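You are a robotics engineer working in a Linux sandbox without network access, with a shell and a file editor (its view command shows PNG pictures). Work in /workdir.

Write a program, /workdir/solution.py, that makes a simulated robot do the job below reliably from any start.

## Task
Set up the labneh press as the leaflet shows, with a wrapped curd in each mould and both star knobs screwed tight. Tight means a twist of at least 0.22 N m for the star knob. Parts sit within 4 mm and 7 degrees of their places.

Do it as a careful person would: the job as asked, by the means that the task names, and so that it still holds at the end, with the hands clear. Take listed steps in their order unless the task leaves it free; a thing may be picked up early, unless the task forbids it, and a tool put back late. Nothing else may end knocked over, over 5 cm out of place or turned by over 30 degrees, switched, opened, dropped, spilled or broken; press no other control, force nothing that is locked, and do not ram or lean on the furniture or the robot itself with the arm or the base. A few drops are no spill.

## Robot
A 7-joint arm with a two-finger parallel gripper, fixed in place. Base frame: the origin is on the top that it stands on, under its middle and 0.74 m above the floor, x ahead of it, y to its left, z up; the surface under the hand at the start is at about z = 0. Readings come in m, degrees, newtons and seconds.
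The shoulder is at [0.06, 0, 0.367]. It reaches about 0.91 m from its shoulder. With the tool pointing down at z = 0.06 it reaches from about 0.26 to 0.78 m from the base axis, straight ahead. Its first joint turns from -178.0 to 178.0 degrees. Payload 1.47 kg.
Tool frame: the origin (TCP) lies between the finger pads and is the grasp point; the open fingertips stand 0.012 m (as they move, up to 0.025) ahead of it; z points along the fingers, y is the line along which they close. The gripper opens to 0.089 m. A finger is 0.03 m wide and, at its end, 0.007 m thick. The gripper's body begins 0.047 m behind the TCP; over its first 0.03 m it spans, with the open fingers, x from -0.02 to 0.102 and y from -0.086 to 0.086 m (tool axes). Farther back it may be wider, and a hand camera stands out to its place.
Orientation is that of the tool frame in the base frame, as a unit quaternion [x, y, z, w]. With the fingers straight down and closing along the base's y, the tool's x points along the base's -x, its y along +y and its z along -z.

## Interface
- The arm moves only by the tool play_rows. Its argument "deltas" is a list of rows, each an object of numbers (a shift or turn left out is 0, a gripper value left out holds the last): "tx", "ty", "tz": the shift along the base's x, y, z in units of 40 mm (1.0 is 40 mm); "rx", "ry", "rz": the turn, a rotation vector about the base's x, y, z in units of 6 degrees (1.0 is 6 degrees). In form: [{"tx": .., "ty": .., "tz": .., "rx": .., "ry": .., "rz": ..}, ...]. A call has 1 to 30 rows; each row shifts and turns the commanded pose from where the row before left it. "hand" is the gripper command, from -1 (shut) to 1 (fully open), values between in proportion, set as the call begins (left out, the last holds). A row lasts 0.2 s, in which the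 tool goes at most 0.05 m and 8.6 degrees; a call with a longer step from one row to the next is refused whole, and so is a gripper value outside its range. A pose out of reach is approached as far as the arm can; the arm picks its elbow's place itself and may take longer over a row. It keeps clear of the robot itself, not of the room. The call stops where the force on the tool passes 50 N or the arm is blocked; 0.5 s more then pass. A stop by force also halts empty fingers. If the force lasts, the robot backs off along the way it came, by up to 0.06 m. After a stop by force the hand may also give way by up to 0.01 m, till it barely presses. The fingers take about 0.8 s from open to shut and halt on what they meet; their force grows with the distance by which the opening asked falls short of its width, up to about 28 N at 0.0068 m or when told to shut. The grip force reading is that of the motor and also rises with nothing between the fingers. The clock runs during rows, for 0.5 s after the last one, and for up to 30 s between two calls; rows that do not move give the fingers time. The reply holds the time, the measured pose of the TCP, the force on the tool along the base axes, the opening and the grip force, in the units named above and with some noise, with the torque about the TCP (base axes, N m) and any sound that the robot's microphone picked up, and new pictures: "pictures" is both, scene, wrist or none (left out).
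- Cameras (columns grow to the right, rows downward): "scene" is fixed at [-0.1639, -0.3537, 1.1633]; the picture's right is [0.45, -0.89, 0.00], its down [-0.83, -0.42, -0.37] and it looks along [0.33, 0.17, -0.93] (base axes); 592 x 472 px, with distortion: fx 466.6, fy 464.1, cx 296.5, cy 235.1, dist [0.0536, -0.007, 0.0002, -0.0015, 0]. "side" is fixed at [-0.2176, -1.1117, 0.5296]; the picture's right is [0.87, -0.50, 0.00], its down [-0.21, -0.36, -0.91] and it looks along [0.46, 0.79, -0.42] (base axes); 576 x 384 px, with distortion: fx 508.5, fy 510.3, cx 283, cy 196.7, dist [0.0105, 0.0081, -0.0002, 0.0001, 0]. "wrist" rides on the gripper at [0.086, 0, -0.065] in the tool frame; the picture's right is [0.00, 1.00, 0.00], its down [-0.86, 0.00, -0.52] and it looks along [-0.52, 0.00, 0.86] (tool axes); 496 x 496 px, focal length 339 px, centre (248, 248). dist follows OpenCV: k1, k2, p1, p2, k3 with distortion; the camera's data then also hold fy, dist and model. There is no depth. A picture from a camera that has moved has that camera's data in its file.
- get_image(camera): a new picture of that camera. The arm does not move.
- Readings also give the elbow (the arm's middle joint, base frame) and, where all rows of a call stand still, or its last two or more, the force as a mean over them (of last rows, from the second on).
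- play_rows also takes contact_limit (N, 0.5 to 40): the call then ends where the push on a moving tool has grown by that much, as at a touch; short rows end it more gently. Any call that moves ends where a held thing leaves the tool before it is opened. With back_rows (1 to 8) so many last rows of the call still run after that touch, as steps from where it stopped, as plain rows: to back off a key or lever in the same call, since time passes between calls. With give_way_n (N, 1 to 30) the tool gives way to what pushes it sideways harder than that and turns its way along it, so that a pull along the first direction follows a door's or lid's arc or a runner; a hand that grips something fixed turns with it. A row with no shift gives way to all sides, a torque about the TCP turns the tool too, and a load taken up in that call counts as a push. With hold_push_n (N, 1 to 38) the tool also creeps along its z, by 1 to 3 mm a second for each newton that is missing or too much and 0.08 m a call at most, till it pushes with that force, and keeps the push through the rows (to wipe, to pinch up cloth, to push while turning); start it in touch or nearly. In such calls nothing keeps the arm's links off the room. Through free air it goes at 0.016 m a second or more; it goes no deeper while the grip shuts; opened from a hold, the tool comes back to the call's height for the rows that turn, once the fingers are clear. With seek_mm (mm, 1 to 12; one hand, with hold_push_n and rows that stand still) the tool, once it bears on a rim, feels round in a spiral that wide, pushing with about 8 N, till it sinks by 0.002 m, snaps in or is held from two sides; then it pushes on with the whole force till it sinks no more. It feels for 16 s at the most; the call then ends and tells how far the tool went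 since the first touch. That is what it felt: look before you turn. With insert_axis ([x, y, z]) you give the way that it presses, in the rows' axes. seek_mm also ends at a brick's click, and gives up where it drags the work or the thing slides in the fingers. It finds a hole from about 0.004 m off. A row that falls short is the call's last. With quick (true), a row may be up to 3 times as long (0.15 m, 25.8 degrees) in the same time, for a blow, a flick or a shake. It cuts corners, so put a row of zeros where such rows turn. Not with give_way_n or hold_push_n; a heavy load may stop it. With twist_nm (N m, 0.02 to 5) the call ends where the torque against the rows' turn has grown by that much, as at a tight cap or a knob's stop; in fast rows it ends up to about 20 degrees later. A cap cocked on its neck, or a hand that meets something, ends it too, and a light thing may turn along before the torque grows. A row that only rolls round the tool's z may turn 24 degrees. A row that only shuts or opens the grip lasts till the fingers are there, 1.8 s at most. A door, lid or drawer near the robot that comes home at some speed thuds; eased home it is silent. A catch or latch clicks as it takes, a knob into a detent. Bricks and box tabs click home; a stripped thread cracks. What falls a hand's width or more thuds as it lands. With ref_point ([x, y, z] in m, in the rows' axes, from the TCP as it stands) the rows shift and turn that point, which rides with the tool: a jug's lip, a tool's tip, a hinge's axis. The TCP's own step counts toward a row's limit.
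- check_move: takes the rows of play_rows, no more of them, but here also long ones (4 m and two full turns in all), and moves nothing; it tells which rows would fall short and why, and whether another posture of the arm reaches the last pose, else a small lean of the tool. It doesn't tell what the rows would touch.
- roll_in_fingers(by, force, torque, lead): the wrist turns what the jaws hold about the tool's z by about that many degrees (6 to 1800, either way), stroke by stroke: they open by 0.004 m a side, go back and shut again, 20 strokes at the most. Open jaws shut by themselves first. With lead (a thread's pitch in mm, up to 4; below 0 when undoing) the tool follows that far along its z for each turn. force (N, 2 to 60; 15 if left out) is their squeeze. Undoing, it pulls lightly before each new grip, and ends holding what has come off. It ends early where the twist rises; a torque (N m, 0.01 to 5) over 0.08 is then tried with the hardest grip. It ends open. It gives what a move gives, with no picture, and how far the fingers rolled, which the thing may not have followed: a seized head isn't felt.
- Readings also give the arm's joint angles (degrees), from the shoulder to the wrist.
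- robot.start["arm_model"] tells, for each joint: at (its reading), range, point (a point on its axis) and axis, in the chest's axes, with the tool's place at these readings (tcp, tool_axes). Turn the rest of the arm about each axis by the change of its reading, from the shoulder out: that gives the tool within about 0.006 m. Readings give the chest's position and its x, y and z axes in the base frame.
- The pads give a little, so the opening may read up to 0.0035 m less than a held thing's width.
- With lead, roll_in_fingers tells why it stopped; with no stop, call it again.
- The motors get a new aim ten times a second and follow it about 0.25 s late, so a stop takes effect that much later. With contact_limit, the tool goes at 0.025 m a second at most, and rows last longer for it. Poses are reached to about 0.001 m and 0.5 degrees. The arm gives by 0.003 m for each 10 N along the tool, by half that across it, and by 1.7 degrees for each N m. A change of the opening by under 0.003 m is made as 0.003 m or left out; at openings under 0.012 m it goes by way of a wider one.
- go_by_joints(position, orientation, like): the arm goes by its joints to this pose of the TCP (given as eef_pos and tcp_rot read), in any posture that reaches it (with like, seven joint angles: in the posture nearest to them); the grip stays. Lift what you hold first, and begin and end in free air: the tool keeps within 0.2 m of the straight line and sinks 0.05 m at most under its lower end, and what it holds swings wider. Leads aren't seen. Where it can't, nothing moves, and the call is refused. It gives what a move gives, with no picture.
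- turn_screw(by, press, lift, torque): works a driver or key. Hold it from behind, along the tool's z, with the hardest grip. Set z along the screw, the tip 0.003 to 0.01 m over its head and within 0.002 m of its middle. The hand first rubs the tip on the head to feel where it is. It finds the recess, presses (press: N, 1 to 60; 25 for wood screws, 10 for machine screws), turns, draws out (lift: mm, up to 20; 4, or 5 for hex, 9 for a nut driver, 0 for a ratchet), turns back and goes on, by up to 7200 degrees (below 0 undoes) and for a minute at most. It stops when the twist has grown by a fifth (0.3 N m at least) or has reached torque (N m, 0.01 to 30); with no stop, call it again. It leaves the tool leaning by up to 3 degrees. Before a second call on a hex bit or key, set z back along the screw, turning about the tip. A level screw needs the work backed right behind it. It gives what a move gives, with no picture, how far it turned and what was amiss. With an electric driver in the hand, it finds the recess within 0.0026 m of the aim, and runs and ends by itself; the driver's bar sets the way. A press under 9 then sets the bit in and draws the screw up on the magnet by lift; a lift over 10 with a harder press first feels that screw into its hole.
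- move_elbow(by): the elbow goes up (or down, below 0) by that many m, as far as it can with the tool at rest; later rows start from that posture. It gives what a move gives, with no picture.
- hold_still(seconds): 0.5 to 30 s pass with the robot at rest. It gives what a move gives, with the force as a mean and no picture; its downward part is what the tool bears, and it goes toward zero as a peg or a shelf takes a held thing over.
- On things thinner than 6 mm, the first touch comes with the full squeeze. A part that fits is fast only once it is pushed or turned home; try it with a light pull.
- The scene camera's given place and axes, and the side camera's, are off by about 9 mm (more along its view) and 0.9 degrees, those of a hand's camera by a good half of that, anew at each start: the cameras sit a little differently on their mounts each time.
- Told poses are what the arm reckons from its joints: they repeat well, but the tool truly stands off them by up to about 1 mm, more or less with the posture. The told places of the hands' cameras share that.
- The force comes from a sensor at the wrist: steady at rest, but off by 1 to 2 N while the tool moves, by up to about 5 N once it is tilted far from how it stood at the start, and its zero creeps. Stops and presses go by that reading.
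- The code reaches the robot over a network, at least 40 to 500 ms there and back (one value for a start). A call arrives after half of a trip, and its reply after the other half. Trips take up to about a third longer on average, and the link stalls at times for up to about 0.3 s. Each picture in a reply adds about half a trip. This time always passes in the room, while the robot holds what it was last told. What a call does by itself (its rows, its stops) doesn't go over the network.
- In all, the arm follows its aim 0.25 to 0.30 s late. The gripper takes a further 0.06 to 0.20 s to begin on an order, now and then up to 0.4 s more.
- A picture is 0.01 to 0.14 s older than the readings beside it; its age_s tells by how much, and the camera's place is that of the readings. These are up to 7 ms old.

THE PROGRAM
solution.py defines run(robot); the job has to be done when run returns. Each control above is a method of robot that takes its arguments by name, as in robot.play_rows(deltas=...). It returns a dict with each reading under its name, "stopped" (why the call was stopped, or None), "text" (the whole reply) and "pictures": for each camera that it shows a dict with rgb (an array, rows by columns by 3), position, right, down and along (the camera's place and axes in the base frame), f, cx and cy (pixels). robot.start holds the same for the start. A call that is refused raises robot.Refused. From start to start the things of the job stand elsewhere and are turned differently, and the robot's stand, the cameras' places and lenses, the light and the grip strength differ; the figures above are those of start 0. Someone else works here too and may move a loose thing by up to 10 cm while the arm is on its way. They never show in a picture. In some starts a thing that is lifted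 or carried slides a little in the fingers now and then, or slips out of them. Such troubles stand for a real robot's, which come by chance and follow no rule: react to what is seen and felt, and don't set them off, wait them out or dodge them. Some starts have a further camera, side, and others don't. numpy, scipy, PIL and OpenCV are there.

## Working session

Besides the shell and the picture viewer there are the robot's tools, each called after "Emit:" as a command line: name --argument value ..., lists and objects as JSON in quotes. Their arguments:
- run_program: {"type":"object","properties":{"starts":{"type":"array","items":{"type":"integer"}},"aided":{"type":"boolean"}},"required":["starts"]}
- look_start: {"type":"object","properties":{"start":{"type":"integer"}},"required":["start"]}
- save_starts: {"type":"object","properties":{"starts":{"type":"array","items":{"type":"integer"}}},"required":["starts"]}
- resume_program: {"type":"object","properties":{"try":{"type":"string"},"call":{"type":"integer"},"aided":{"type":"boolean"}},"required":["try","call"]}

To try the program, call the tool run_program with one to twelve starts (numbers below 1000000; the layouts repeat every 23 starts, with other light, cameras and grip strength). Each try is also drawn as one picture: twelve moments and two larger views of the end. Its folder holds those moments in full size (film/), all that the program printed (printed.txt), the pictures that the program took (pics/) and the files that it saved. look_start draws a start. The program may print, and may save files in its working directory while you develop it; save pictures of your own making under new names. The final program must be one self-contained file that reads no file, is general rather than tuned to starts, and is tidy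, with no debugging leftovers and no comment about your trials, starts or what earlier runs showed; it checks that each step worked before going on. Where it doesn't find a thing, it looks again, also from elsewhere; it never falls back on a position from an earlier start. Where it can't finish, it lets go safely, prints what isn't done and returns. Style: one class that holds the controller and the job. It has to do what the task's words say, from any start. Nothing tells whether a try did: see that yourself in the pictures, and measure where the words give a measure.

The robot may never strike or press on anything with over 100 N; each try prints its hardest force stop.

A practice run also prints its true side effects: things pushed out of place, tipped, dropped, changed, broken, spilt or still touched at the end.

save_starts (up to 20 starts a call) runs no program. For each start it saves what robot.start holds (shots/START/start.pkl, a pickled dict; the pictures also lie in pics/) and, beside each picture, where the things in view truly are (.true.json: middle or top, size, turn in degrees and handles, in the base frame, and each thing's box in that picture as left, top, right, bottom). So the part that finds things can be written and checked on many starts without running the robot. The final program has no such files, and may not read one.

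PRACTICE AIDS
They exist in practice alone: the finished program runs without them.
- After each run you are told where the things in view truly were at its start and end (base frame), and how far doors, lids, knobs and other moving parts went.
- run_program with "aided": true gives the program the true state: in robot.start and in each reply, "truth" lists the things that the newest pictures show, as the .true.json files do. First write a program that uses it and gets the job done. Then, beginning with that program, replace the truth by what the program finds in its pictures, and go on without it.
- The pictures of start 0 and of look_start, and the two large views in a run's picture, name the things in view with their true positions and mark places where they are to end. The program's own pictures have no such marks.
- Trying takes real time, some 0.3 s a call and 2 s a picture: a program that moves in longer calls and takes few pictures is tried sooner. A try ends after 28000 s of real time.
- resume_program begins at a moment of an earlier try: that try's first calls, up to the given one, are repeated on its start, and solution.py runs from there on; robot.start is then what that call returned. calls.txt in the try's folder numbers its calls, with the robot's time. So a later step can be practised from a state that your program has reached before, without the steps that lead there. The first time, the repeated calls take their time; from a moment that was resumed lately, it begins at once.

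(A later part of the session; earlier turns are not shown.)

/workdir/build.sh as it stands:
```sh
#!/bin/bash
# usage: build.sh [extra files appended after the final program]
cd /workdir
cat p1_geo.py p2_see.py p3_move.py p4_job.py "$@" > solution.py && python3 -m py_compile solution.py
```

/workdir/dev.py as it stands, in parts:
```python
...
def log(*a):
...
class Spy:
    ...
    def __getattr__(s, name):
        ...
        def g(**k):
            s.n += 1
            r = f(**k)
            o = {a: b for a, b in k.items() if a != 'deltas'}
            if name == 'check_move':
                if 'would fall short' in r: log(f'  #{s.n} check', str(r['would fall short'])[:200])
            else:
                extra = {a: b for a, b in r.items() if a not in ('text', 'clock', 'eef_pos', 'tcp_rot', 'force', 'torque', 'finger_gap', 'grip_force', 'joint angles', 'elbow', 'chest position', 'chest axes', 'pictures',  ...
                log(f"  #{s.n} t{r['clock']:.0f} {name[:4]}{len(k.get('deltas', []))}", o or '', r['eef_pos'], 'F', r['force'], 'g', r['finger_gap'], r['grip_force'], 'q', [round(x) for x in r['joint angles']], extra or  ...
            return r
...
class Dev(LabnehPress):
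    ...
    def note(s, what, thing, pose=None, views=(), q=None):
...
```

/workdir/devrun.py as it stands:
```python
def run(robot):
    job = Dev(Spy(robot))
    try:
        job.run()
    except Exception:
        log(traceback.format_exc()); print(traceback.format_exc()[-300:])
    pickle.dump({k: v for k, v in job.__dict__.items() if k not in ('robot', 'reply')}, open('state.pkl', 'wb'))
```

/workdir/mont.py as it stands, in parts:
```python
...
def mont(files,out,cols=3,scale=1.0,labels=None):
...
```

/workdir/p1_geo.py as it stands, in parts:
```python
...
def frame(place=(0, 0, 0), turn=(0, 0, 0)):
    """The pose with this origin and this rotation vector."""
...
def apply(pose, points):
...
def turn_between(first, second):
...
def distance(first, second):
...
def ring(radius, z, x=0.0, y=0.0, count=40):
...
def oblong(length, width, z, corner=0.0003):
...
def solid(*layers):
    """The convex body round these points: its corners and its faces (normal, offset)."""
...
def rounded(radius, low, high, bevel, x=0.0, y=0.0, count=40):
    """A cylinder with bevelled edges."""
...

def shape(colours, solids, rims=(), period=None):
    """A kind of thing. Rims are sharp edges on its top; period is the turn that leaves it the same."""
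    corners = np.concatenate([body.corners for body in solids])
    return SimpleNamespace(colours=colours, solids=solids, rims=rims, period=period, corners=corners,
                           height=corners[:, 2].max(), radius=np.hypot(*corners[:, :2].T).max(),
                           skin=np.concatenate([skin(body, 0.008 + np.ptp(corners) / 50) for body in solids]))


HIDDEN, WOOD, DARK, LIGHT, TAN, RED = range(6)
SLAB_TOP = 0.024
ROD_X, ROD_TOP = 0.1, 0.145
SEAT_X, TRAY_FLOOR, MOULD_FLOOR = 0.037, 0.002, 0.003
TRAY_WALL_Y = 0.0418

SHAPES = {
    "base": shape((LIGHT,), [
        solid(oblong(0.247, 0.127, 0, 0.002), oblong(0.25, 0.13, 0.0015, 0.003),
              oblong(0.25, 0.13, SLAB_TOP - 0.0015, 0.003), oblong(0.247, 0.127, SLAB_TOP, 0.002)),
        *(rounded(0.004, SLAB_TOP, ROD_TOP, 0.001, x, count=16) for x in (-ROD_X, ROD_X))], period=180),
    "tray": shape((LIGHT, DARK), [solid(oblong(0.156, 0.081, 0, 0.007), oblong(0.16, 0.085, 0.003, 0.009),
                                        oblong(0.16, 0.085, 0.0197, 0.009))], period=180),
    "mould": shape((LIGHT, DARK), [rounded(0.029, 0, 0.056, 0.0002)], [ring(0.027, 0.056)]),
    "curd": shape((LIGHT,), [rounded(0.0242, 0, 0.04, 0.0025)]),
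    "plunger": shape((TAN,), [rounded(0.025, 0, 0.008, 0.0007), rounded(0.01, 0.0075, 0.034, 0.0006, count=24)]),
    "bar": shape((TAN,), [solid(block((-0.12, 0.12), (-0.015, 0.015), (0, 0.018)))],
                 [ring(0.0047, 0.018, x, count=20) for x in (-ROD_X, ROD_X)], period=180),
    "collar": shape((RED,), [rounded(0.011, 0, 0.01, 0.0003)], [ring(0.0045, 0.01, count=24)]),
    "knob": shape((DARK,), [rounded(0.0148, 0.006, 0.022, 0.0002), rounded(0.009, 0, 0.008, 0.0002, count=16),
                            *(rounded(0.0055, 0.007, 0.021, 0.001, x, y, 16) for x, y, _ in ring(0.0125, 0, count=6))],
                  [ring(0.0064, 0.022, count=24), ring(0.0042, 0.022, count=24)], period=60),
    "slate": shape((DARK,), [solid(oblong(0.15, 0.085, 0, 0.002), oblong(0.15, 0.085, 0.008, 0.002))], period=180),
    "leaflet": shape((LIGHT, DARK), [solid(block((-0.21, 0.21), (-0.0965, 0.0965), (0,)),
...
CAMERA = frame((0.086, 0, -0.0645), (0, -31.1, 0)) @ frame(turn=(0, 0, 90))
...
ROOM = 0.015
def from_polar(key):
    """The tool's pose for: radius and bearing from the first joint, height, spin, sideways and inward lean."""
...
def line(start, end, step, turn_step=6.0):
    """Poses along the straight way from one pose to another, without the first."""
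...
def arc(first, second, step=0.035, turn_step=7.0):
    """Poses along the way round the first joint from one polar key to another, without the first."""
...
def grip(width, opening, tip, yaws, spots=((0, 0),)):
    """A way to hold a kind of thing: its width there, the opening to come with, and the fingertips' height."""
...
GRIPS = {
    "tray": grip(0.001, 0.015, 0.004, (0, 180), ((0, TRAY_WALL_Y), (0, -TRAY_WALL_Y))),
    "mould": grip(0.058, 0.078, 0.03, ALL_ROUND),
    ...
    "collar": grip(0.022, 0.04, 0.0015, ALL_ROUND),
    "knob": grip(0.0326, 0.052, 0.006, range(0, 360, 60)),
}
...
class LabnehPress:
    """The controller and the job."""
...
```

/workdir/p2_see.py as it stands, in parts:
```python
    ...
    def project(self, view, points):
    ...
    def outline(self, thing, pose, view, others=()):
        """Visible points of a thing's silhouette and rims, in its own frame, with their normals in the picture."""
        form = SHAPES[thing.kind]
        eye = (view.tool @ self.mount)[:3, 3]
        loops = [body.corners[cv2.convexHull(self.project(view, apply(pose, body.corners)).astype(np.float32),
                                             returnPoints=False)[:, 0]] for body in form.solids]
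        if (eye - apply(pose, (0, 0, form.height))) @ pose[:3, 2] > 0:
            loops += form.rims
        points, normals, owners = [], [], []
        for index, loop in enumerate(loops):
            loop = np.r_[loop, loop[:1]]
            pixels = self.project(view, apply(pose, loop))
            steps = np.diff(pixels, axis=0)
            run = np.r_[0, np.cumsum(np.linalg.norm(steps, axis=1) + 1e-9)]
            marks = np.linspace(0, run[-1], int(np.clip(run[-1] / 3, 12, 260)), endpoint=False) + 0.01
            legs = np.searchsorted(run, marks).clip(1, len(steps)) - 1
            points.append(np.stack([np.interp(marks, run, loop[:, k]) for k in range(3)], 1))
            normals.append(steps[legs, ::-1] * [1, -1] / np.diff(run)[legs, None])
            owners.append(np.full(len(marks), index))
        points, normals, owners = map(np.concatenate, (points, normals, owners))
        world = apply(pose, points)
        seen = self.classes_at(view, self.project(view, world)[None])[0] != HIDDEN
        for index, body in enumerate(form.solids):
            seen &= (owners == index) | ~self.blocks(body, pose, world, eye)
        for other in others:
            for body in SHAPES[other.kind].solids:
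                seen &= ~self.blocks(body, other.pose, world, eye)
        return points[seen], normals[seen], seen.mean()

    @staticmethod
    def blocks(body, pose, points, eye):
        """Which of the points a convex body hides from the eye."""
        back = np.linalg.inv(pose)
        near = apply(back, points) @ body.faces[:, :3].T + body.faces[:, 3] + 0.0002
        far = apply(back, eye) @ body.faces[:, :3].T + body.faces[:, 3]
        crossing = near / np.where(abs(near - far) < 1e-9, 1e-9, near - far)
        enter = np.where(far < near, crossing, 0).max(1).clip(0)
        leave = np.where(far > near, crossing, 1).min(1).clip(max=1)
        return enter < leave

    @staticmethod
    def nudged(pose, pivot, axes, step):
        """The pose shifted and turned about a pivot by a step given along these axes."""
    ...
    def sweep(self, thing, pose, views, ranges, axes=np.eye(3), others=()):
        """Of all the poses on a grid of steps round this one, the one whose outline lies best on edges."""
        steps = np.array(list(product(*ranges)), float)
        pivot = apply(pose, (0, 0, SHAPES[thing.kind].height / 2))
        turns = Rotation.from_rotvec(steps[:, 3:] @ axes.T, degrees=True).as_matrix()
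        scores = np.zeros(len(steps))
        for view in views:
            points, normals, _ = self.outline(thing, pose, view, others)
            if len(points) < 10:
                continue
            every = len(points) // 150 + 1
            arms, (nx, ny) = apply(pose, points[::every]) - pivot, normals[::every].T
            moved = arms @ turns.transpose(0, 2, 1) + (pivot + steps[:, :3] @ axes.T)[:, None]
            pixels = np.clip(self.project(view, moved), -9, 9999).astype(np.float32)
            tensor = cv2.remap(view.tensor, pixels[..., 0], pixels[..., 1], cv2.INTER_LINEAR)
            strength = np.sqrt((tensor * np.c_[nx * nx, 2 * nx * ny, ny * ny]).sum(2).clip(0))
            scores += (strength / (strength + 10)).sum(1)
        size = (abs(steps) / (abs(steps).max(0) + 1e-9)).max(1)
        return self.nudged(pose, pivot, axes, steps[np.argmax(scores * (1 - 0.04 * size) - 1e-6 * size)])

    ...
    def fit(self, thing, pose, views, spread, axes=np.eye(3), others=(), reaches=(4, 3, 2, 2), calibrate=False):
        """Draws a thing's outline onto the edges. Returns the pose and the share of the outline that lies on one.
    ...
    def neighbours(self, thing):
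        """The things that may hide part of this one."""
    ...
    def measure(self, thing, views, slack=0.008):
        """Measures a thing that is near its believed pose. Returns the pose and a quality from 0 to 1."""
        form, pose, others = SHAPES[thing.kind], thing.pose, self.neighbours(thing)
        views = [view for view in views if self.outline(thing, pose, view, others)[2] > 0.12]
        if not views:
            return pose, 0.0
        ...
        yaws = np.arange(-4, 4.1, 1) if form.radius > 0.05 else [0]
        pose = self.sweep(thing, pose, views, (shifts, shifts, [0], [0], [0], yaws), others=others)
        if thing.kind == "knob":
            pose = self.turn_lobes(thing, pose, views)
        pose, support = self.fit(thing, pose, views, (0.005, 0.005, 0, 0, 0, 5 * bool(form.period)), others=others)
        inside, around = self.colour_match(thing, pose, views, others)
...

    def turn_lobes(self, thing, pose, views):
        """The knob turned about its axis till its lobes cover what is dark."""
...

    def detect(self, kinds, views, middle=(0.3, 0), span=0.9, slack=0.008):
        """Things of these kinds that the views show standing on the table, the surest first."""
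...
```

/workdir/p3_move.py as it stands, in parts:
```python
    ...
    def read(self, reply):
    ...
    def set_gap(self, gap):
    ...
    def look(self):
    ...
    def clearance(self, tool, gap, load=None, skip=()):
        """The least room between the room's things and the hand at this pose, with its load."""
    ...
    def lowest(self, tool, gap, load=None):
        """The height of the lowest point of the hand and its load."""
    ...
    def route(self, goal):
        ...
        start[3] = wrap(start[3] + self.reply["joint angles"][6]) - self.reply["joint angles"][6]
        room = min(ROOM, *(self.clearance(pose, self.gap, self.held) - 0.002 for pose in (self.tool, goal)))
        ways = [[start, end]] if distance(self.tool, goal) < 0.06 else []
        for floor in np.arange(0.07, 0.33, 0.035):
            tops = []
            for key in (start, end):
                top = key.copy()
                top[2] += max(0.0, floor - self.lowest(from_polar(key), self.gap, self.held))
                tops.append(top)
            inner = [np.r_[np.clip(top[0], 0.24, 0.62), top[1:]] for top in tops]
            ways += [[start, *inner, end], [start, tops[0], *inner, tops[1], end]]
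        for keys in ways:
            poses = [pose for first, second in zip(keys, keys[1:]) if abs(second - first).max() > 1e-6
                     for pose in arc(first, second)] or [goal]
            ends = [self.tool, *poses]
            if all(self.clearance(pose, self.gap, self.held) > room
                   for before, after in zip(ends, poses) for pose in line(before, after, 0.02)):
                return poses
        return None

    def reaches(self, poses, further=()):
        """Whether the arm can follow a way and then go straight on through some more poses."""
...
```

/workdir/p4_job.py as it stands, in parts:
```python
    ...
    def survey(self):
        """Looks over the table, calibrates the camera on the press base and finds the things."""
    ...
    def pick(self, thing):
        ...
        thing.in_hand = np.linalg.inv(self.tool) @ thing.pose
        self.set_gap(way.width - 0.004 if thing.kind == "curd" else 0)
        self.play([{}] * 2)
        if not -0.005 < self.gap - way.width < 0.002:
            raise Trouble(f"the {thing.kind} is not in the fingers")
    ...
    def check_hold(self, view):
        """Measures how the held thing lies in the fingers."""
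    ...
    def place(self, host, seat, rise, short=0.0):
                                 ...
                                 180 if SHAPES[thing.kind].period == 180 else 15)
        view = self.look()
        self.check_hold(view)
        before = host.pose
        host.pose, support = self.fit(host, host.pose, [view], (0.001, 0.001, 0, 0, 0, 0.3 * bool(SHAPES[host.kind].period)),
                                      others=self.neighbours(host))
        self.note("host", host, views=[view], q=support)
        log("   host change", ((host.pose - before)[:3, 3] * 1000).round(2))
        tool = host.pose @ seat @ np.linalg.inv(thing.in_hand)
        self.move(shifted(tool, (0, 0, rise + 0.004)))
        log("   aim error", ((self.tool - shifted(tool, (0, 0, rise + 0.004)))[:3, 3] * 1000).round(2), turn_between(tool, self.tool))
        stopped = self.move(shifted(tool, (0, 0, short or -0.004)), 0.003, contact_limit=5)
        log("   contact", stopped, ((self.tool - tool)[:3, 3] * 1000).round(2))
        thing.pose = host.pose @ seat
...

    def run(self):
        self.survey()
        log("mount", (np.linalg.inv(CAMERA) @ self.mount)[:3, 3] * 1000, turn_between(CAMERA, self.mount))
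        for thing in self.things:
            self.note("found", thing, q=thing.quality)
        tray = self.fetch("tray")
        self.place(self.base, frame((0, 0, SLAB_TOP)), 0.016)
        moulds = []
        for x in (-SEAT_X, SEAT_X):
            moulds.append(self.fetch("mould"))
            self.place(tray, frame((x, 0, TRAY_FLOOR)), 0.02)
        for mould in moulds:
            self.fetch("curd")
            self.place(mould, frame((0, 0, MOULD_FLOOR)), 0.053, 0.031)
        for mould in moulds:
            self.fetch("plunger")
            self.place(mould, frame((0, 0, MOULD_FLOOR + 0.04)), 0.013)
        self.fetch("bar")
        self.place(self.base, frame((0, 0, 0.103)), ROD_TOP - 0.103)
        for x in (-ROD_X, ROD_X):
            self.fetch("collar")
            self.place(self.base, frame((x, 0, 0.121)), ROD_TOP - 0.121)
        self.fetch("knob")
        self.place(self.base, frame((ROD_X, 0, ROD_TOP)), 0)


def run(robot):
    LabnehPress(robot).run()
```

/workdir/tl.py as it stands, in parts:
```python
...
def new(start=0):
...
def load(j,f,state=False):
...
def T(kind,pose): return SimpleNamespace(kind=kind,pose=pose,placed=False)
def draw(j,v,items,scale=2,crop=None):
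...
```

View /tmp/m.png

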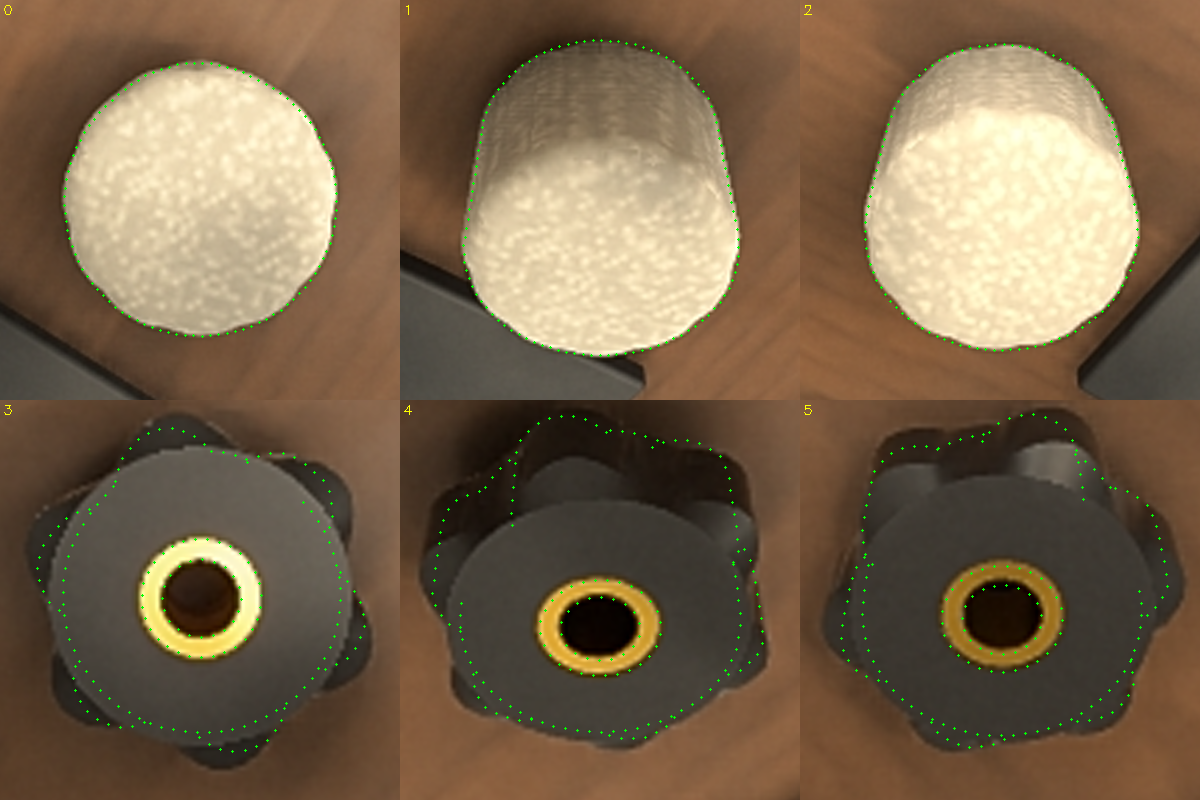

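```bash
cd /workdir && python3 - <<'EOF'
from tl import *
j=new();j.mount=np.load('mount19.npy')
V=[load(j,f'runs/007_start19/knob{k}.pkl') for k in range(5)]
def build(p):
    rc,zc,rl,r,z0,z1,yaw=p
    SHAPES['knob']=shape((DARK,),[rounded(rc,zc,.022,.0002),*(rounded(r,z0,z1,.0008,x,y,16) for x,y,_ in ring(rl,0,count=6))],[ring(0.0064, 0.022, count=24), ring(0.0041, 0.022, count=24)],60)
    return T('knob',frame((.4493,-.3632,0),(0,0,yaw)))
def score(p):
    t=build(p);s=0
    for v in V:
        pts,n,_=j.outline(t,t.pose,v);px=j.project(v,apply(t.pose,pts))
        c=lambda p:np.stack([map_coordinates(v.image[...,k],[p[:,1],p[:,0]],order=1,mode='nearest') for k in range(3)],1)
        g=np.linalg.norm(c(px+.7*n)-c(px-.7*n),axis=1);s+=(g/(g+10)).mean()
    return s/5
p=np.array([.0162,.004,.0142,.0055,.003,.019,0.])
p[6]=max(range(-30,30,3),key=lambda y:score(np.r_[p[:6],y]))
steps=np.array([.0004,.002,.0005,.0005,.001,.001,1.5]);best=score(p)
for it in range(6):
    for k in range(7):
        for d in (-2,-1,1,2):
            q=p.copy();q[k]+=d*steps[k]
            if k==3:q[2]-=d*steps[k]
            if q[1]<0 or q[4]<0 or q[5]>.022: continue
            s=score(q)
            if s>best:best,p=s,q
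    if it==3:steps/=2
print(p*[1000,1000,1000,1000,1000,1000,1],best);t=build(p)
mont([draw(j,v,[t],4,400) for v in V],'/tmp/m.png',3)
EOF
```

```text
[16.2   8.   13.95  5.5   8.   21.   27.  ] 0.7142538
```

View /tmp/m.png

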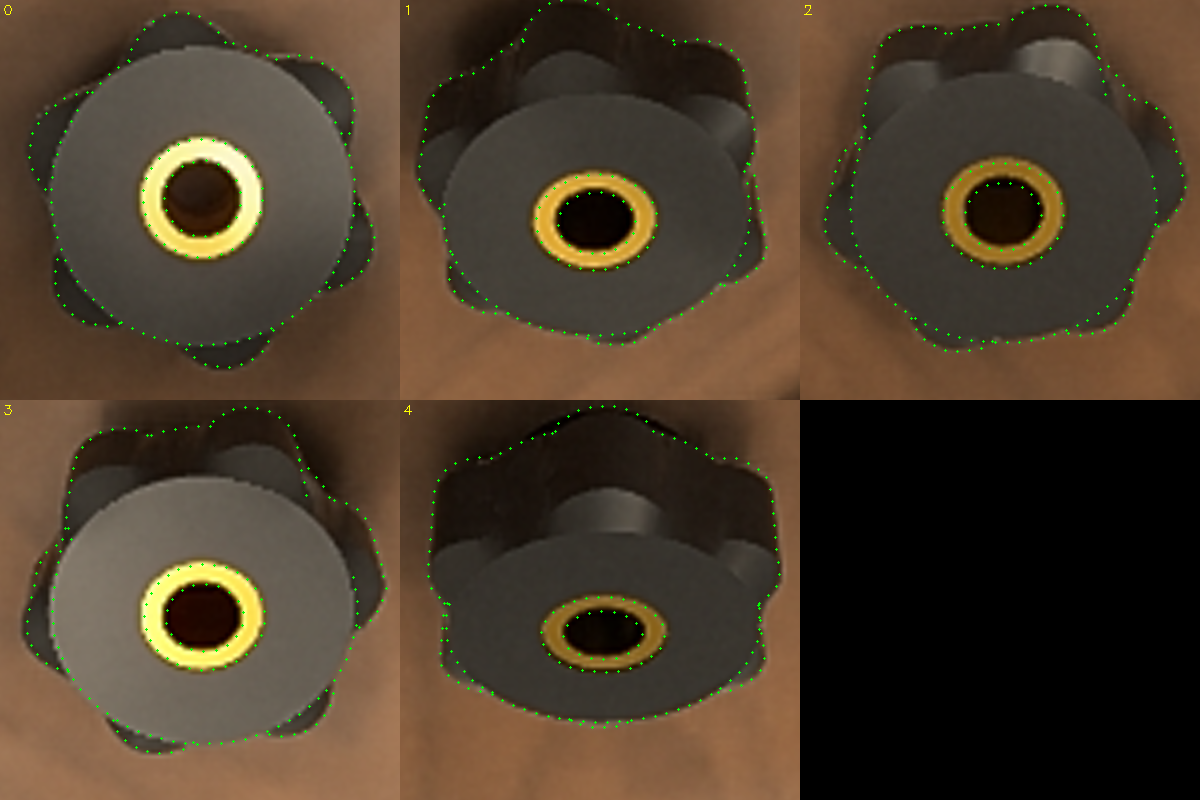

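```bash
cd /workdir && python3 - <<'EOF'
s=open('p1_geo.py').read()
s=s.replace('''def shape(colours, solids, rims=(), period=None):
    """A kind of thing. Rims are sharp edges on its top; period is the turn that leaves it the same."""''','''def shape(colours, solids, rims=(), period=None, hollow=False):
    """A kind of thing. Rims are sharp edges seen from above; period is the turn that leaves it the same."""''')
s=s.replace("rims=rims, period=period, corners=corners,","rims=rims, period=period, hollow=hollow, corners=corners,")
s=s.replace("SEAT_X, TRAY_FLOOR, MOULD_FLOOR = 0.037, 0.002, 0.003\nTRAY_WALL_Y = 0.0418","SEAT_X, TRAY_WALL_Y, FLOOR = 0.037, 0.041, 0.004")
a=s.index('    "tray": shape');b=s.index('    "curd": shape')
s=s[:a]+'''    "tray": shape((LIGHT, DARK), [solid(oblong(0.156, 0.081, 0, 0.007), oblong(0.16, 0.085, 0.003, 0.009),
                                        oblong(0.16, 0.085, 0.0195, 0.009))],
                  [oblong(0.1564, 0.0814, 0.0192, 0.007), *(ring(0.0302, 0.007, x) for x in (-SEAT_X, SEAT_X))],
                  period=180, hollow=True),
    "mould": shape((LIGHT, DARK), [rounded(0.029, 0, 0.056, 0.0002)], [ring(0.027, 0.056)], hollow=True),
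'''+s[b:]
a=s.index('    "knob": shape');b=s.index('    "slate": shape')
s=s[:a]+'''    "knob": shape((DARK,), [rounded(0.0162, 0.008, 0.022, 0.0002), rounded(0.009, 0, 0.009, 0.0002, count=16),
                            *(rounded(0.0055, 0.008, 0.021, 0.0008, x, y, 16) for x, y, _ in ring(0.014, 0, count=6))],
                  [ring(0.0064, 0.022, count=24), ring(0.0041, 0.022, count=24)], period=60),
'''+s[b:]
s=s.replace('grip(0.001, 0.015, 0.004,','grip(0.003, 0.016, 0.006,').replace('grip(0.0326, 0.052, 0.006','grip(0.0355, 0.056, 0.006')
open('p1_geo.py','w').write(s)

s=open('p2_see.py').read()
s=s.replace('''            seen &= (owners == index) | ~self.blocks(body, pose, world, eye)''','''            seen &= (owners == index) | ~self.blocks(body, form.hollow, pose, world, eye)''')
s=s.replace('''~self.blocks(body, other.pose, world, eye)''','''~self.blocks(body, SHAPES[other.kind].hollow, other.pose, world, eye)''')
s=s.replace('''    def blocks(body, pose, points, eye):
        """Which of the points a convex body hides from the eye."""''','''    def blocks(body, hollow, pose, points, eye):
        """Which of the points a convex body hides from the eye. A hollow one is open at the top."""''')
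s=s.replace('''        leave = np.where(far > near, crossing, 1).min(1).clip(max=1)
        return enter < leave''','''        leave = np.where(far > near, crossing, 1)
        through_top = hollow & (enter == 0) & (body.faces[leave.argmin(1), 2] > 0.6)
        return (enter < leave.min(1).clip(max=1)) & ~through_top''')
s=s.replace('''        """Of all the poses on a grid of steps round this one, the one whose outline lies best on edges."""''','''        """Of the poses on a grid of steps round this one, the one that lies best on edges, and how well."""''')
s=s.replace('''        scores = np.zeros(len(steps))
''','''        scores, count = np.zeros(len(steps)), 1
''')
s=s.replace('''            scores += (strength / (strength + 10)).sum(1)
''','''            scores += (strength / (strength + 10)).sum(1)
            count += len(arms)
''')
s=s.replace('''        return self.nudged(pose, pivot, axes, steps[np.argmax(scores * (1 - 0.04 * size) - 1e-6 * size)])''','''        best = np.argmax(scores * (1 - 0.04 * size) - 1e-6 * size)
        return self.nudged(pose, pivot, axes, steps[best]), scores[best] / count''')
s=s.replace('''        pose = self.sweep(thing, pose, views, (shifts, shifts, [0], [0], [0], yaws), others=others)
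        if thing.kind == "knob":
            pose = self.turn_lobes(thing, pose, views)
''','''        starts = [pose @ frame(turn=(0, 0, yaw)) for yaw in (range(-30, 30, 10) if form.period == 60 else [0])]
        pose = max((self.sweep(thing, start, views, (shifts, shifts, [0], [0], [0], yaws), others=others)
                    for start in starts), key=lambda swept: swept[1])[0]
''')
a=s.index('    def turn_lobes');b=s.index('    def detect')
s=s[:a]+s[b:]
open('p2_see.py','w').write(s)

s=open('p3_move.py').read()
a=s.index('        room = min(ROOM, *(self');b=s.index('    def reaches')
s=s[:a]+'''        ways = [[start, end]] if distance(self.tool, goal) < 0.06 else []
        for floor in np.arange(0.07, 0.33, 0.035):
            tops = [key + np.eye(6)[2] * max(0.0, floor - self.lowest(from_polar(key), self.gap, self.held))
                    for key in (start, end)]
            for nearest in (0.24, 0.32):
                inner = [np.r_[np.clip(top[0], nearest, 0.62), top[1:]] for top in tops]
                ways += [[start, *inner, end], [start, tops[0], *inner, tops[1], end]]
        for keys in ways:
            poses = [pose for first, second in zip(keys, keys[1:]) if abs(second - first).max() > 1e-6
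                     for pose in arc(first, second)] or [goal]
            steps = (pose for before, after in zip([self.tool, *poses], poses) for pose in line(before, after, 0.02))
            if all(self.clearance(pose, self.gap, self.held)
                   > min(ROOM, 0.12 * distance(pose, self.tool), 0.12 * distance(pose, goal)) for pose in steps):
                return poses
        return None

'''+s[b:]
open('p3_move.py','w').write(s)

s=open('p4_job.py').read()
a=s.index('        view = self.look()\n        self.check_hold(view)\n        before = host.pose');b=s.index('        tool = host.pose @ seat @ np.linalg.inv(thing.in_hand)\n        self.move')
s=s[:a]+'''        view = self.look()
        self.check_hold(view)
        pose, support = self.fit(host, host.pose, [view], (0.001, 0.001, 0, 0, 0, 0.3 * bool(SHAPES[host.kind].period)),
                                      others=self.neighbours(host))
        self.note("host", host, pose, views=[view], q=support)
        log("   host change", ((pose - host.pose)[:3, 3] * 1000).round(2))
'''+s[b:]
s=s.replace('log("   contact", stopped,','log("   contact", bool(stopped),')
a=s.index('    def run(self):')
s=s[:a]+'''    def run(self):
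        self.survey()
        log("mount", (np.linalg.inv(CAMERA) @ self.mount)[:3, 3] * 1000, turn_between(CAMERA, self.mount))
        for thing in self.things:
            self.note("found", thing, q=thing.quality)
        tray = self.fetch("tray")
        self.place(self.base, frame((0, 0, SLAB_TOP)), 0.016)
        moulds = []
        for x in (-SEAT_X, SEAT_X):
            moulds.append(self.fetch("mould"))
            self.place(tray, frame((x, 0, FLOOR)), 0.018)
        for mould in moulds:
            self.fetch("curd")
            self.place(mould, frame((0, 0, FLOOR)), 0.052, 0.03)
        for mould in moulds:
            self.fetch("plunger")
            self.place(mould, frame((0, 0, FLOOR + 0.04)), 0.012)
        self.fetch("bar")
        self.place(self.base, frame((0, 0, 0.106)), ROD_TOP - 0.106)
        for x in (-ROD_X, ROD_X):
            self.fetch("collar")
            self.place(self.base, frame((x, 0, 0.124)), ROD_TOP - 0.124)
        self.fetch("knob")
        self.place(self.base, frame((ROD_X, 0, ROD_TOP - 0.004)), 0.004)


def run(robot):
    LabnehPress(robot).run()
'''
s=s.replace('''        self.set_gap(way.width - 0.004 if thing.kind == "curd" else 0)''','''        self.set_gap(way.width - 0.007 if thing.kind == "curd" else 0)''').replace('if not -0.005 < self.gap - way.width < 0.002','if not -0.008 < self.gap - way.width < 0.004')
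open('p4_job.py','w').write(s)
s=open('dev.py').read()
s=s.replace("extra = {a: b for a, b in r.items() if a not in (","extra = {a[:12]: (b[:70] if isinstance(b, str) and name == 'play_rows' else b) for a, b in r.items() if a not in ('mean force', ")
s+='''    def dump(s, name):
        pickle.dump({k: v for k, v in s.__dict__.items() if k not in ('robot', 'reply', 'truth')}, open(name, 'wb'))
    def fetch(s, *a):
        s.dump(f'state{s.robot.n:03d}.pkl'); log('==== fetch', a[0], 'state', s.robot.n)
        return super().fetch(*a)
'''
open('dev.py','w').write(s)
EOF
cat > mkstate.py <<'EOF'
import sys,base64,zlib
open('/workdir/state.py','w').write("import base64,zlib\nSTATE=pickle.loads(zlib.decompress(base64.b64decode(%r)))\n"%base64.b64encode(zlib.compress(open(sys.argv[1],'rb').read())).decode())
EOF
./build.sh dev.py devrun.py && echo ok
```

```text
ok
```

Emit:
run_program --starts '[19]' --aided true

```text
start 19: the program ran to its end; ended at 466 s after 260 calls; force stops 0; side effects: press knob0 is still touched; picture: runs/010_start19/film.png
truly, at the start (base frame, m): press base middle [0.445, -0.13, 0.072], turned -12.0 degrees; whey tray middle [0.258, 0.036, 0.01], turned 6.0 degrees; press bar middle [0.294, 0.263, 0.009], turned -88.0 degrees; cheese mould middle [0.099, 0.348, 0.028], turned 17.0 degrees; wrapped curd middle [0.101, -0.412, 0.02], turned 157.0 degrees; wooden plunger middle [0.388, 0.277, 0.017], turned -83.0 degrees; thrust collar middle [0.231, -0.551, 0.005], turned -43.0 degrees; cheese mould middle [0.46, 0.047, 0.028], turned 177.0 degrees; wrapped curd middle [0.355, -0.437, 0.02], turned -162.0 degrees; wooden plunger middle [0.169, 0.229, 0.017], turned 73.0 degrees; thrust collar middle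 [0.103, -0.34, 0.005], turned -107.0 degrees; star knob middle [0.449, -0.363, 0.011], turned -4.0 degrees; star knob middle [0.184, -0.21, 0.011], turned 163.0 degrees; slate board middle [0.35, -0.315, 0.004], turned -90.0 degrees
truly, at the end (base frame, m): press base middle [0.445, -0.13, 0.072], turned -12.0 degrees; whey tray middle [0.446, -0.131, 0.034], turned -12.0 degrees; press bar middle [0.446, -0.13, 0.115], turned 168.0 degrees; cheese mould middle [0.483, -0.139, 0.056], turned -133.0 degrees; wrapped curd middle [0.483, -0.139, 0.052], turned -126.0 degrees; wooden plunger middle [0.41, -0.123, 0.089], turned -140.0 degrees; thrust collar middle [0.348, -0.11, 0.129], turned -13.0 degrees; cheese mould middle [0.409, -0.124, 0.056], turned 149.0 degrees; wrapped curd middle [0.409, -0.125, 0.052], turned -114.0 degrees; wooden plunger middle [0.483, -0.14, 0.089], turned 45.0 degrees; thrust collar middle [0.544, -0.151, 0.129], turned -29.0 degrees; star knob middle [0.347, -0.11, 0.153], turned 3.0 degrees; star knob middle [0.184, -0.21, 0.011], turned 163.0 degrees; slate board middle [0.35, -0.315, 0.004], turned -90.0 degrees
```

```bash
cd /workdir && grep -v '^  #\|^view\|^found' runs/010_start19/log.txt | cut -c1-130 | grep -v '^hover\|^held\|^host' | awk '/====/{printf "\n"} {printf "%s |", $0}' | sed 's/  */ /g; s/true tilt [0-9]* yaw [-0-9.]*//g'; echo; grep "hand': -0\.0" -A2 runs/010_start19/log.txt | cut -c1-200 | head -4;  tail -22 runs/010_start19/log.txt | cut -c1-220;  python3 mont.py /tmp/m.png 4 0.62 $(ls runs/010_start19/o*.jpg | grep -v host | tail -16)
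```

```text
mount [-1.5642 2.5998 3.3842] [ 0.0182 -0.3123 0.1392] |
==== fetch tray state 54 | in hand change [ 0.02 0. -0.55] [-0. 0.36 0. ] | in hand change [-0.2 0. 0.27] [-0. 0.1 0. ] | host change [-0.01 -0.03 -0. ] | aim error [-0.18 -0.07 0.1 ] [-0.1434 -0.2946 0.0217] | contact True [ 1.22 -0.17 -0.1 ] |placed tray [ 0.4465 -0.1312 0.024 ] yaw -12.3 tilt 0.0 q 0.52 err [ 0.5 -0.2 -0.3]  | placed change [ 0.72 -0.68 -0. ] |
==== fetch mould state 73 | in hand change [-0.27 0. -0.01] [ 0. -0.17 -0. ] | in hand change [-0.22 0. -0.04] [ 0. -0.15 -0. ] | host change [-0.91 0.15 0. ] | aim error [-0.44 0.34 0.6 ] [-0.1715 0.0348 -0.1322] | contact True [-0.74 -0.26 2. ] |placed mould [ 0.4095 -0.1235 0.028 ] yaw -27.3 tilt 0.0 q 0.78 err [ 0.5 -0.5 -0. ]  | placed change [-0.84 -0.13 0. ] |
==== fetch mould state 92 | in hand change [-0.17 0. -0.44] [ 0. -0.18 0. ] | in hand change [ 0.16 0. -0.33] [ 0. -0.59 -0. ] | host change [-0.28 -0.26 -0. ] | aim error [-0.59 -0.45 0.1 ] [0.2772 0.2771 0.2089] | contact True [0.81 0.15 0.2 ] |placed mould [ 0.4832 -0.1394 0.028 ] yaw -147.3 tilt 0.0 q 0.92 err [ 0.2 -0.4 -0. ]  | placed change [ 0.57 -0.33 0. ] |
==== fetch curd state 111 | in hand change [-1.93 0. 2.35] [-0. -0.52 -0. ] | in hand change [-1.59 0. 2.15] [-0. -0.38 0. ] | host change [-0.2 0.23 0. ] | aim error [ 0.02 -0.2 0. ] [-0.1215 -0.1487 -0.0242] | contact False [-0.08 -0.3 30.5 ] |placed curd [ 0.4098 -0.1232 0.032 ] yaw 47.7 tilt 0.0 q 0.37 err [ 1.8 1.8 -1. ]  | placed change [ 0.27 0.25 -0. ] |
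==== fetch curd state 130 | in hand change [-2.21 -0. 2.81] [ 0. -0.66 0. ] | in hand change [-2.01 0. 2.73] [ 0. -0.53 -0. ] | host change [ 0.07 -0.09 0. ] | aim error [-0.41 0.33 0.4 ] [-0.1584 0.0345 0.1513] | contact False [-0.11 0.33 29.8 ] |placed curd [ 0.4835 -0.1392 0.032 ] yaw 77.7 tilt 0.0 q 0.54 err [ 0.5 -0.2 -1. ]  | placed change [0.31 0.2 0. ] |
==== fetch plunger state 149 | in hand change [-0.38 0. 0. ] [-0. 0.18 0. ] | in hand change [-0.33 0. 0.04] [-0. 0.28 -0. ] | host change [-0.31 -0.42 0. ] | aim error [-0.14 0.14 -0.2 ] [ 0.0671 -0.057 0.2091] | contact True [ 0.16 -0.26 -0.6 ] |placed plunger [ 0.4093 -0.1235 0.072 ] yaw -57.3 tilt 0.0 q 0.69 err [ 0.3 -0.5 -0. ]  | placed change [-0.17 -0.02 0. ] |
==== fetch plunger state 168 | in hand change [-0.53 0. -0.13] [-0. -0.06 -0. ] | in hand change [-0.49 0. -0.06] [-0. -0.07 -0. ] | host change [ 0.1 -0.08 0. ] | aim error [0.4 0.19 0.6 ] [0.1872 0.1015 0.0421] | contact True [ 0.2 -0.41 -1.4 ] |placed plunger [ 0.4826 -0.1399 0.072 ] yaw -27.3 tilt 0.0 q 0.62 err [-0.4 0.1 -0. ]  | placed change [-0.64 -0.54 -0. ] |
==== fetch bar state 187 | in hand change [ 0.15 0. -1.08] [0. 1.1 0. ] | in hand change [ 0.26 0. -1. ] [ 0. 1.2 -0. ] | host change [-0.06 -0.27 -0. ] | aim error [ 0.39 0.53 -0. ] [ 0.1461 -0.1499 -0.2047] | contact True [ 0.59 0.13 19.3 ] |placed bar [ 0.4448 -0.1309 0.106 ] yaw -12.1 tilt 0.0 q 0.94 err [-0.2 -0.9 -0. ]  | placed change [-0.98 -0.35 0. ] |
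==== fetch collar state 206 | in hand change [-0.4 0. 0. ] [ 0. 0.32 -0. ] | in hand change [-0.49 0. 0.15] [-0. 0.73 0. ] | host change [-0.27 0.37 -0. ] | aim error [0.02 0.41 0.6 ] [ 0.0989 -0.1124 -0.0602] | contact False [ 0.42 -0.09 -2.8 ] |placed collar [ 0.5429 -0.1509 0.124 ] yaw 78.2 tilt 0.0 q 0.63 err [-0.1 0.1 -0. ]  | placed change [-0.77 0.1 -0. ] |
==== fetch collar state 225 | in hand change [-0.17 0. -0.14] [-0. 0.42 0. ] | in hand change [-0.38 0. -0.02] [0. 0.24 0. ] | host change [ 0.14 -0.55 -0. ] | aim error [ 0.55 0.43 -0.3 ] [-0.101 -0.204 -0.1466] | contact False [ 0.25 0.43 -3. ] |placed collar [ 0.3478 -0.1107 0.124 ] yaw 33.2 tilt 0.0 q 0.62 err [-0.2 0.3 -0. ]  | placed change [-0.08 -0.68 -0. ] |
==== fetch knob state 244 | in hand change [ 0.15 0. -0.08] [ 0. -0.51 0. ] | in hand change [-0.68 0. 0.45] [ 0. -0.74 -0. ] | host change [ 0.33 -0.48 -0. ] | aim error [-0.45 0.23 0.5 ] [ 0.3156 -0.186 -0.0623] | contact True [-0.05 -0.07 1.6 ] |
  #119 t216 play1 {'hand': -0.0674157303370786} [0.3551, -0.4371, 0.0479] F [-0.2, -0.2, 2.0] g 0.0424 2.8 q [-38, 41, -18, 113, 24, 30, -12] {'joints allow': [210.0, -220.0]}
  #120 t217 play2  [0.3551, -0.4371, 0.048] F [0.4, -0.6, 2.3] g 0.0424 2.4 q [-38, 41, -18, 113, 24, 30, -12] {'joints allow': [210.0, -220.0]}
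  #121 t218 play1 {'pictures': 'wrist'} [0.3551, -0.4371, 0.048] F [0.2, -0.7, 2.4] g 0.0424 2.7 q [-38, 41, -18, 113, 24, 30, -12] {'joints allow': [210.0, -220.0]}
--
hover knob [ 0.4491 -0.3635 -0.    ] yaw -33.7 tilt 0.0 q 0.57 err [ 0.1 -0.5 -0. ] true tilt 0 yaw -4.0
  #249 t448 play1 {'hand': 0.258426966292135} [0.449, -0.3638, 0.0908] F [0.1, 0.2, 0.2] g 0.0556 0.0 q [-50, 34, 7, 114, -6, 33, -6] {'joints allow': [220.0, -200.0]}
  #250 t449 play4  [0.449, -0.3635, 0.076] F [0.3, 0.0, 0.6] g 0.0556 0.0 q [-49, 36, 6, 113, -7, 32, -5] {'joints allow': [220.0, -200.0]}
  #251 t453 play13 {'contact_limit': 6} [0.4487, -0.3636, 0.0306] F [0.3, -0.2, 0.6] g 0.0556 0.0 q [-48, 42, 5, 112, -7, 27, -4] {'joints allow': [220.0, -200.0]}
  #252 t454 play1 {'hand': -1.0} [0.4487, -0.3636, 0.0308] F [0.2, 0.0, 0.8] g 0.0356 27.8 q [-48, 42, 5, 112, -7, 27, -4] {'joints allow': [220.0, -200.0]}
  #253 t455 play2  [0.4487, -0.3636, 0.0308] F [0.0, -0.1, 0.8] g 0.0356 27.4 q [-48, 42, 5, 112, -7, 27, -4] {'joints allow': [220.0, -200.0]}
  #254 t456 play1 {'pictures': 'wrist'} [0.4487, -0.3636, 0.0308] F [0.1, -0.2, 0.7] g 0.0356 28.1 q [-48, 42, 5, 112, -7, 27, -4] {'joints allow': [220.0, -200.0]}
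view 59
held knob [ 0.449  -0.3639  0.0003] yaw -33.7 tilt 0.6 q 0.66 err [0.1 0.  0.3] true tilt 1 yaw -4.0
   in hand change [ 0.15  0.   -0.08] [ 0.   -0.51  0.  ]
  #255 t458 play8  [0.4498, -0.3632, 0.0809] F [0.0, 0.1, 0.3] g 0.0356 27.9 q [-49, 35, 6, 114, -6, 32, -5] {'joints allow': [220.0, -200.0]}
  #257 t462 play14  [0.3476, -0.1098, 0.1955] F [0.5, 0.0, 0.0] g 0.0356 28.0 q [-36, -19, 17, 160, 8, 39, 0] {'joints allow': [210.0, -230.0]}
  #258 t463 play1 {'pictures': 'wrist'} [0.3476, -0.1098, 0.1954] F [0.5, -0.1, 0.1] g 0.0356 28.1 q [-36, -19, 17, 160, 8, 39, 0] {'joints allow': [210.0, -230.0]}
view 60
held knob [ 0.3472 -0.1099  0.1643] yaw -26.6 tilt 0.6 q 0.71 err [ 0.4  0.1 -0.7] true tilt 1 yaw 3.0
   in hand change [-0.68  0.    0.45] [ 0.   -0.74 -0.  ]
host base [ 0.4461 -0.131  -0.    ] yaw 168.2 tilt 0.0 q 0.98 err [ 1.1 -1.   0.5] true tilt 0 yaw -12.0
   host change [ 0.33 -0.48 -0.  ]
  #259 t465 play4  [0.3472, -0.1096, 0.1801] F [0.3, 0.3, 0.1] g 0.0356 28.1 q [-37, -16, 17, 160, 8, 35, 0] {'joints allow': [210.0, -190.0]}
   aim error [-0.45  0.23  0.5 ] [ 0.3156 -0.186  -0.0623]
  #260 t466 play8 {'contact_limit': 5} [0.3476, -0.1099, 0.1732] F [0.0, -0.1, 0.7] g 0.0356 27.4 q [-37, -14, 17, 161, 8, 34, 0] {'stopped': 'stopped in row 4: the force on the tool changed by as much as was aske', 'joi
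   contact True [-0.05 -0.07  1.6 ]
```

View /tmp/m.png

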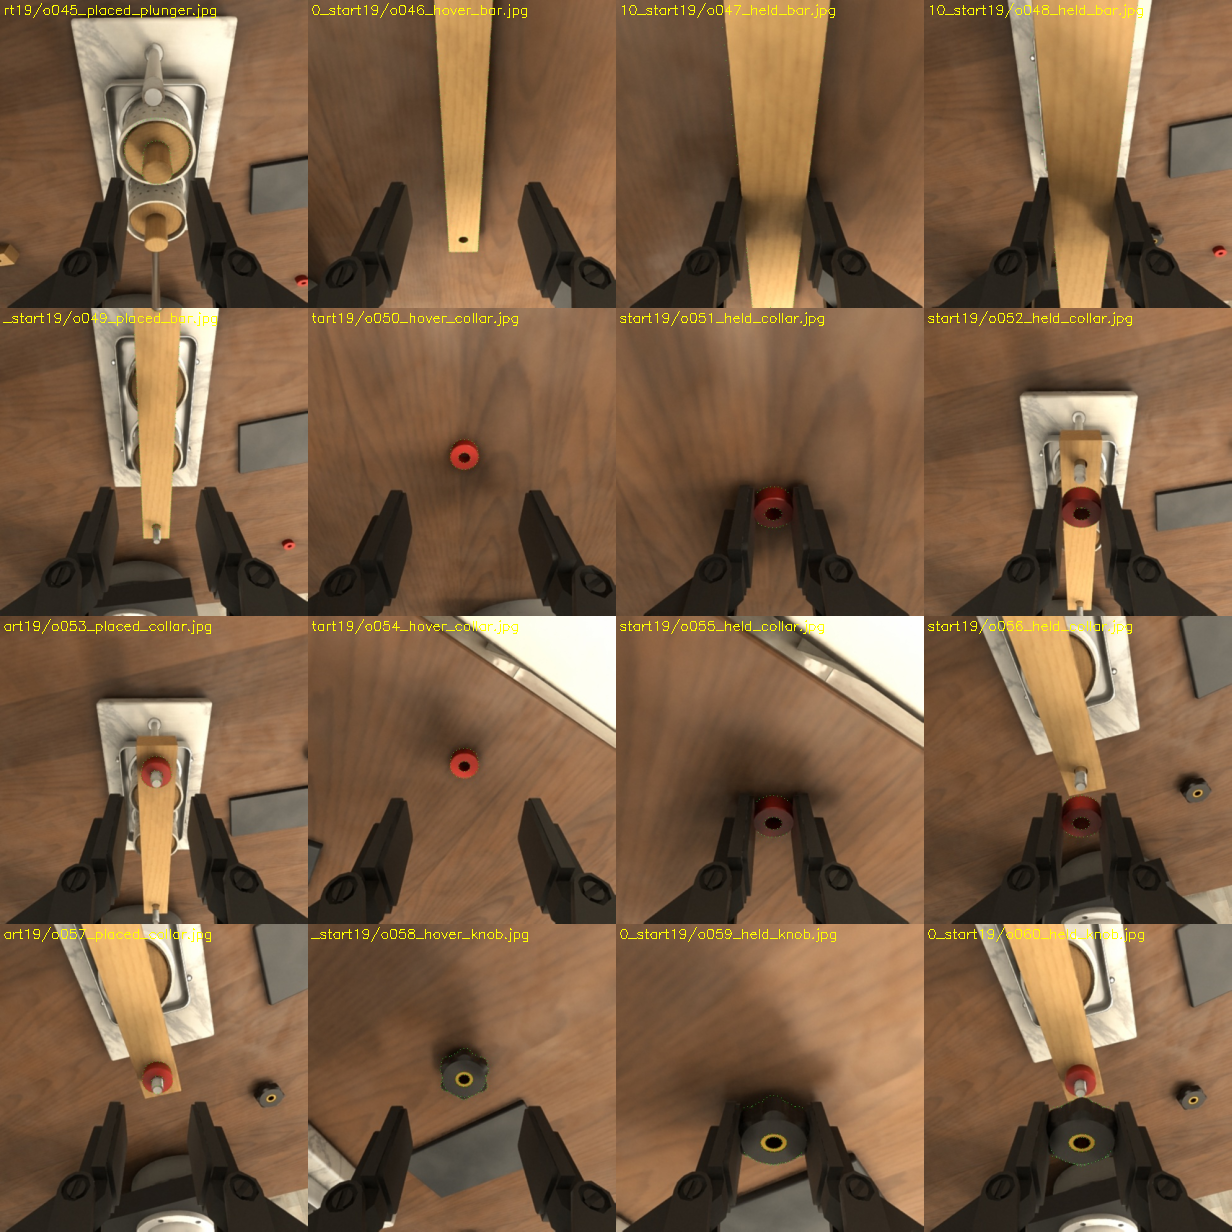

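```bash
cd /workdir
python3 mkstate.py runs/010_start19/state.pkl; cat > exp.py <<'EOF'
def run(robot):
    j = Dev(Spy(robot)); j.__dict__.update(STATE); j.read(robot.start)
    try:
        for k in range(8):
            r = j.read(j.robot.roll_in_fingers(by=720, force=25, torque=0.3, lead=1.25))
            log(r['text'][:900]); log(r['torque'])
            j.look()
            log([o for o in (j.truth['things'] if isinstance(j.truth, dict) else j.truth) if 'knob' in o['name'] or 'bar' in o['name']])
            if 'twist' in r['text'] and k > 3: break
    except Exception:
        log(traceback.format_exc())
EOF
./build.sh dev.py state.py exp.py
```

```text
(no output)
```

Emit:
resume_program --try "runs/010_start19" --call 260 --aided true

```text
start 19: the program ran to its end; ended at 711 s after 10 calls; force stops 0; side effects: none; picture: runs/011_start19/film.png
truly, at the start (base frame, m): press base middle [0.445, -0.13, 0.072], turned -12.0 degrees; whey tray middle [0.258, 0.036, 0.01], turned 6.0 degrees; press bar middle [0.294, 0.263, 0.009], turned -88.0 degrees; cheese mould middle [0.099, 0.348, 0.028], turned 17.0 degrees; wrapped curd middle [0.101, -0.412, 0.02], turned 157.0 degrees; wooden plunger middle [0.388, 0.277, 0.017], turned -83.0 degrees; thrust collar middle [0.231, -0.551, 0.005], turned -43.0 degrees; cheese mould middle [0.46, 0.047, 0.028], turned 177.0 degrees; wrapped curd middle [0.355, -0.437, 0.02], turned -162.0 degrees; wooden plunger middle [0.169, 0.229, 0.017], turned 73.0 degrees; thrust collar middle [0.103, -0.34, 0.005], turned -107.0 degrees; star knob middle [0.449, -0.363, 0.011], turned -4.0 degrees; star knob middle [0.184, -0.21, 0.011], turned 163.0 degrees; slate board middle [0.35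, -0.315, 0.004], turned -90.0 degrees
truly, at the end (base frame, m): press base middle [0.445, -0.13, 0.072], turned -12.0 degrees; whey tray middle [0.446, -0.131, 0.034], turned -12.0 degrees; press bar middle [0.445, -0.13, 0.119], turned 169.0 degrees; cheese mould middle [0.483, -0.139, 0.056], turned -133.0 degrees; wrapped curd middle [0.482, -0.139, 0.052], turned -126.0 degrees; wooden plunger middle [0.409, -0.124, 0.089], turned -139.0 degrees; thrust collar middle [0.347, -0.111, 0.125], turned -15.0 degrees; cheese mould middle [0.409, -0.124, 0.056], turned 149.0 degrees; wrapped curd middle [0.409, -0.126, 0.052], turned -114.0 degrees; wooden plunger middle [0.482, -0.14, 0.089], turned 45.0 degrees; thrust collar middle [0.543, -0.151, 0.14], turned -27.0 degrees; star knob middle [0.347, -0.11, 0.142], turned 48.0 degrees; star knob middle [0.184, -0.21, 0.011], turned 163.0 degrees; slate board middle [0.35, -0.315, 0.004], turned -90.0 degrees
```

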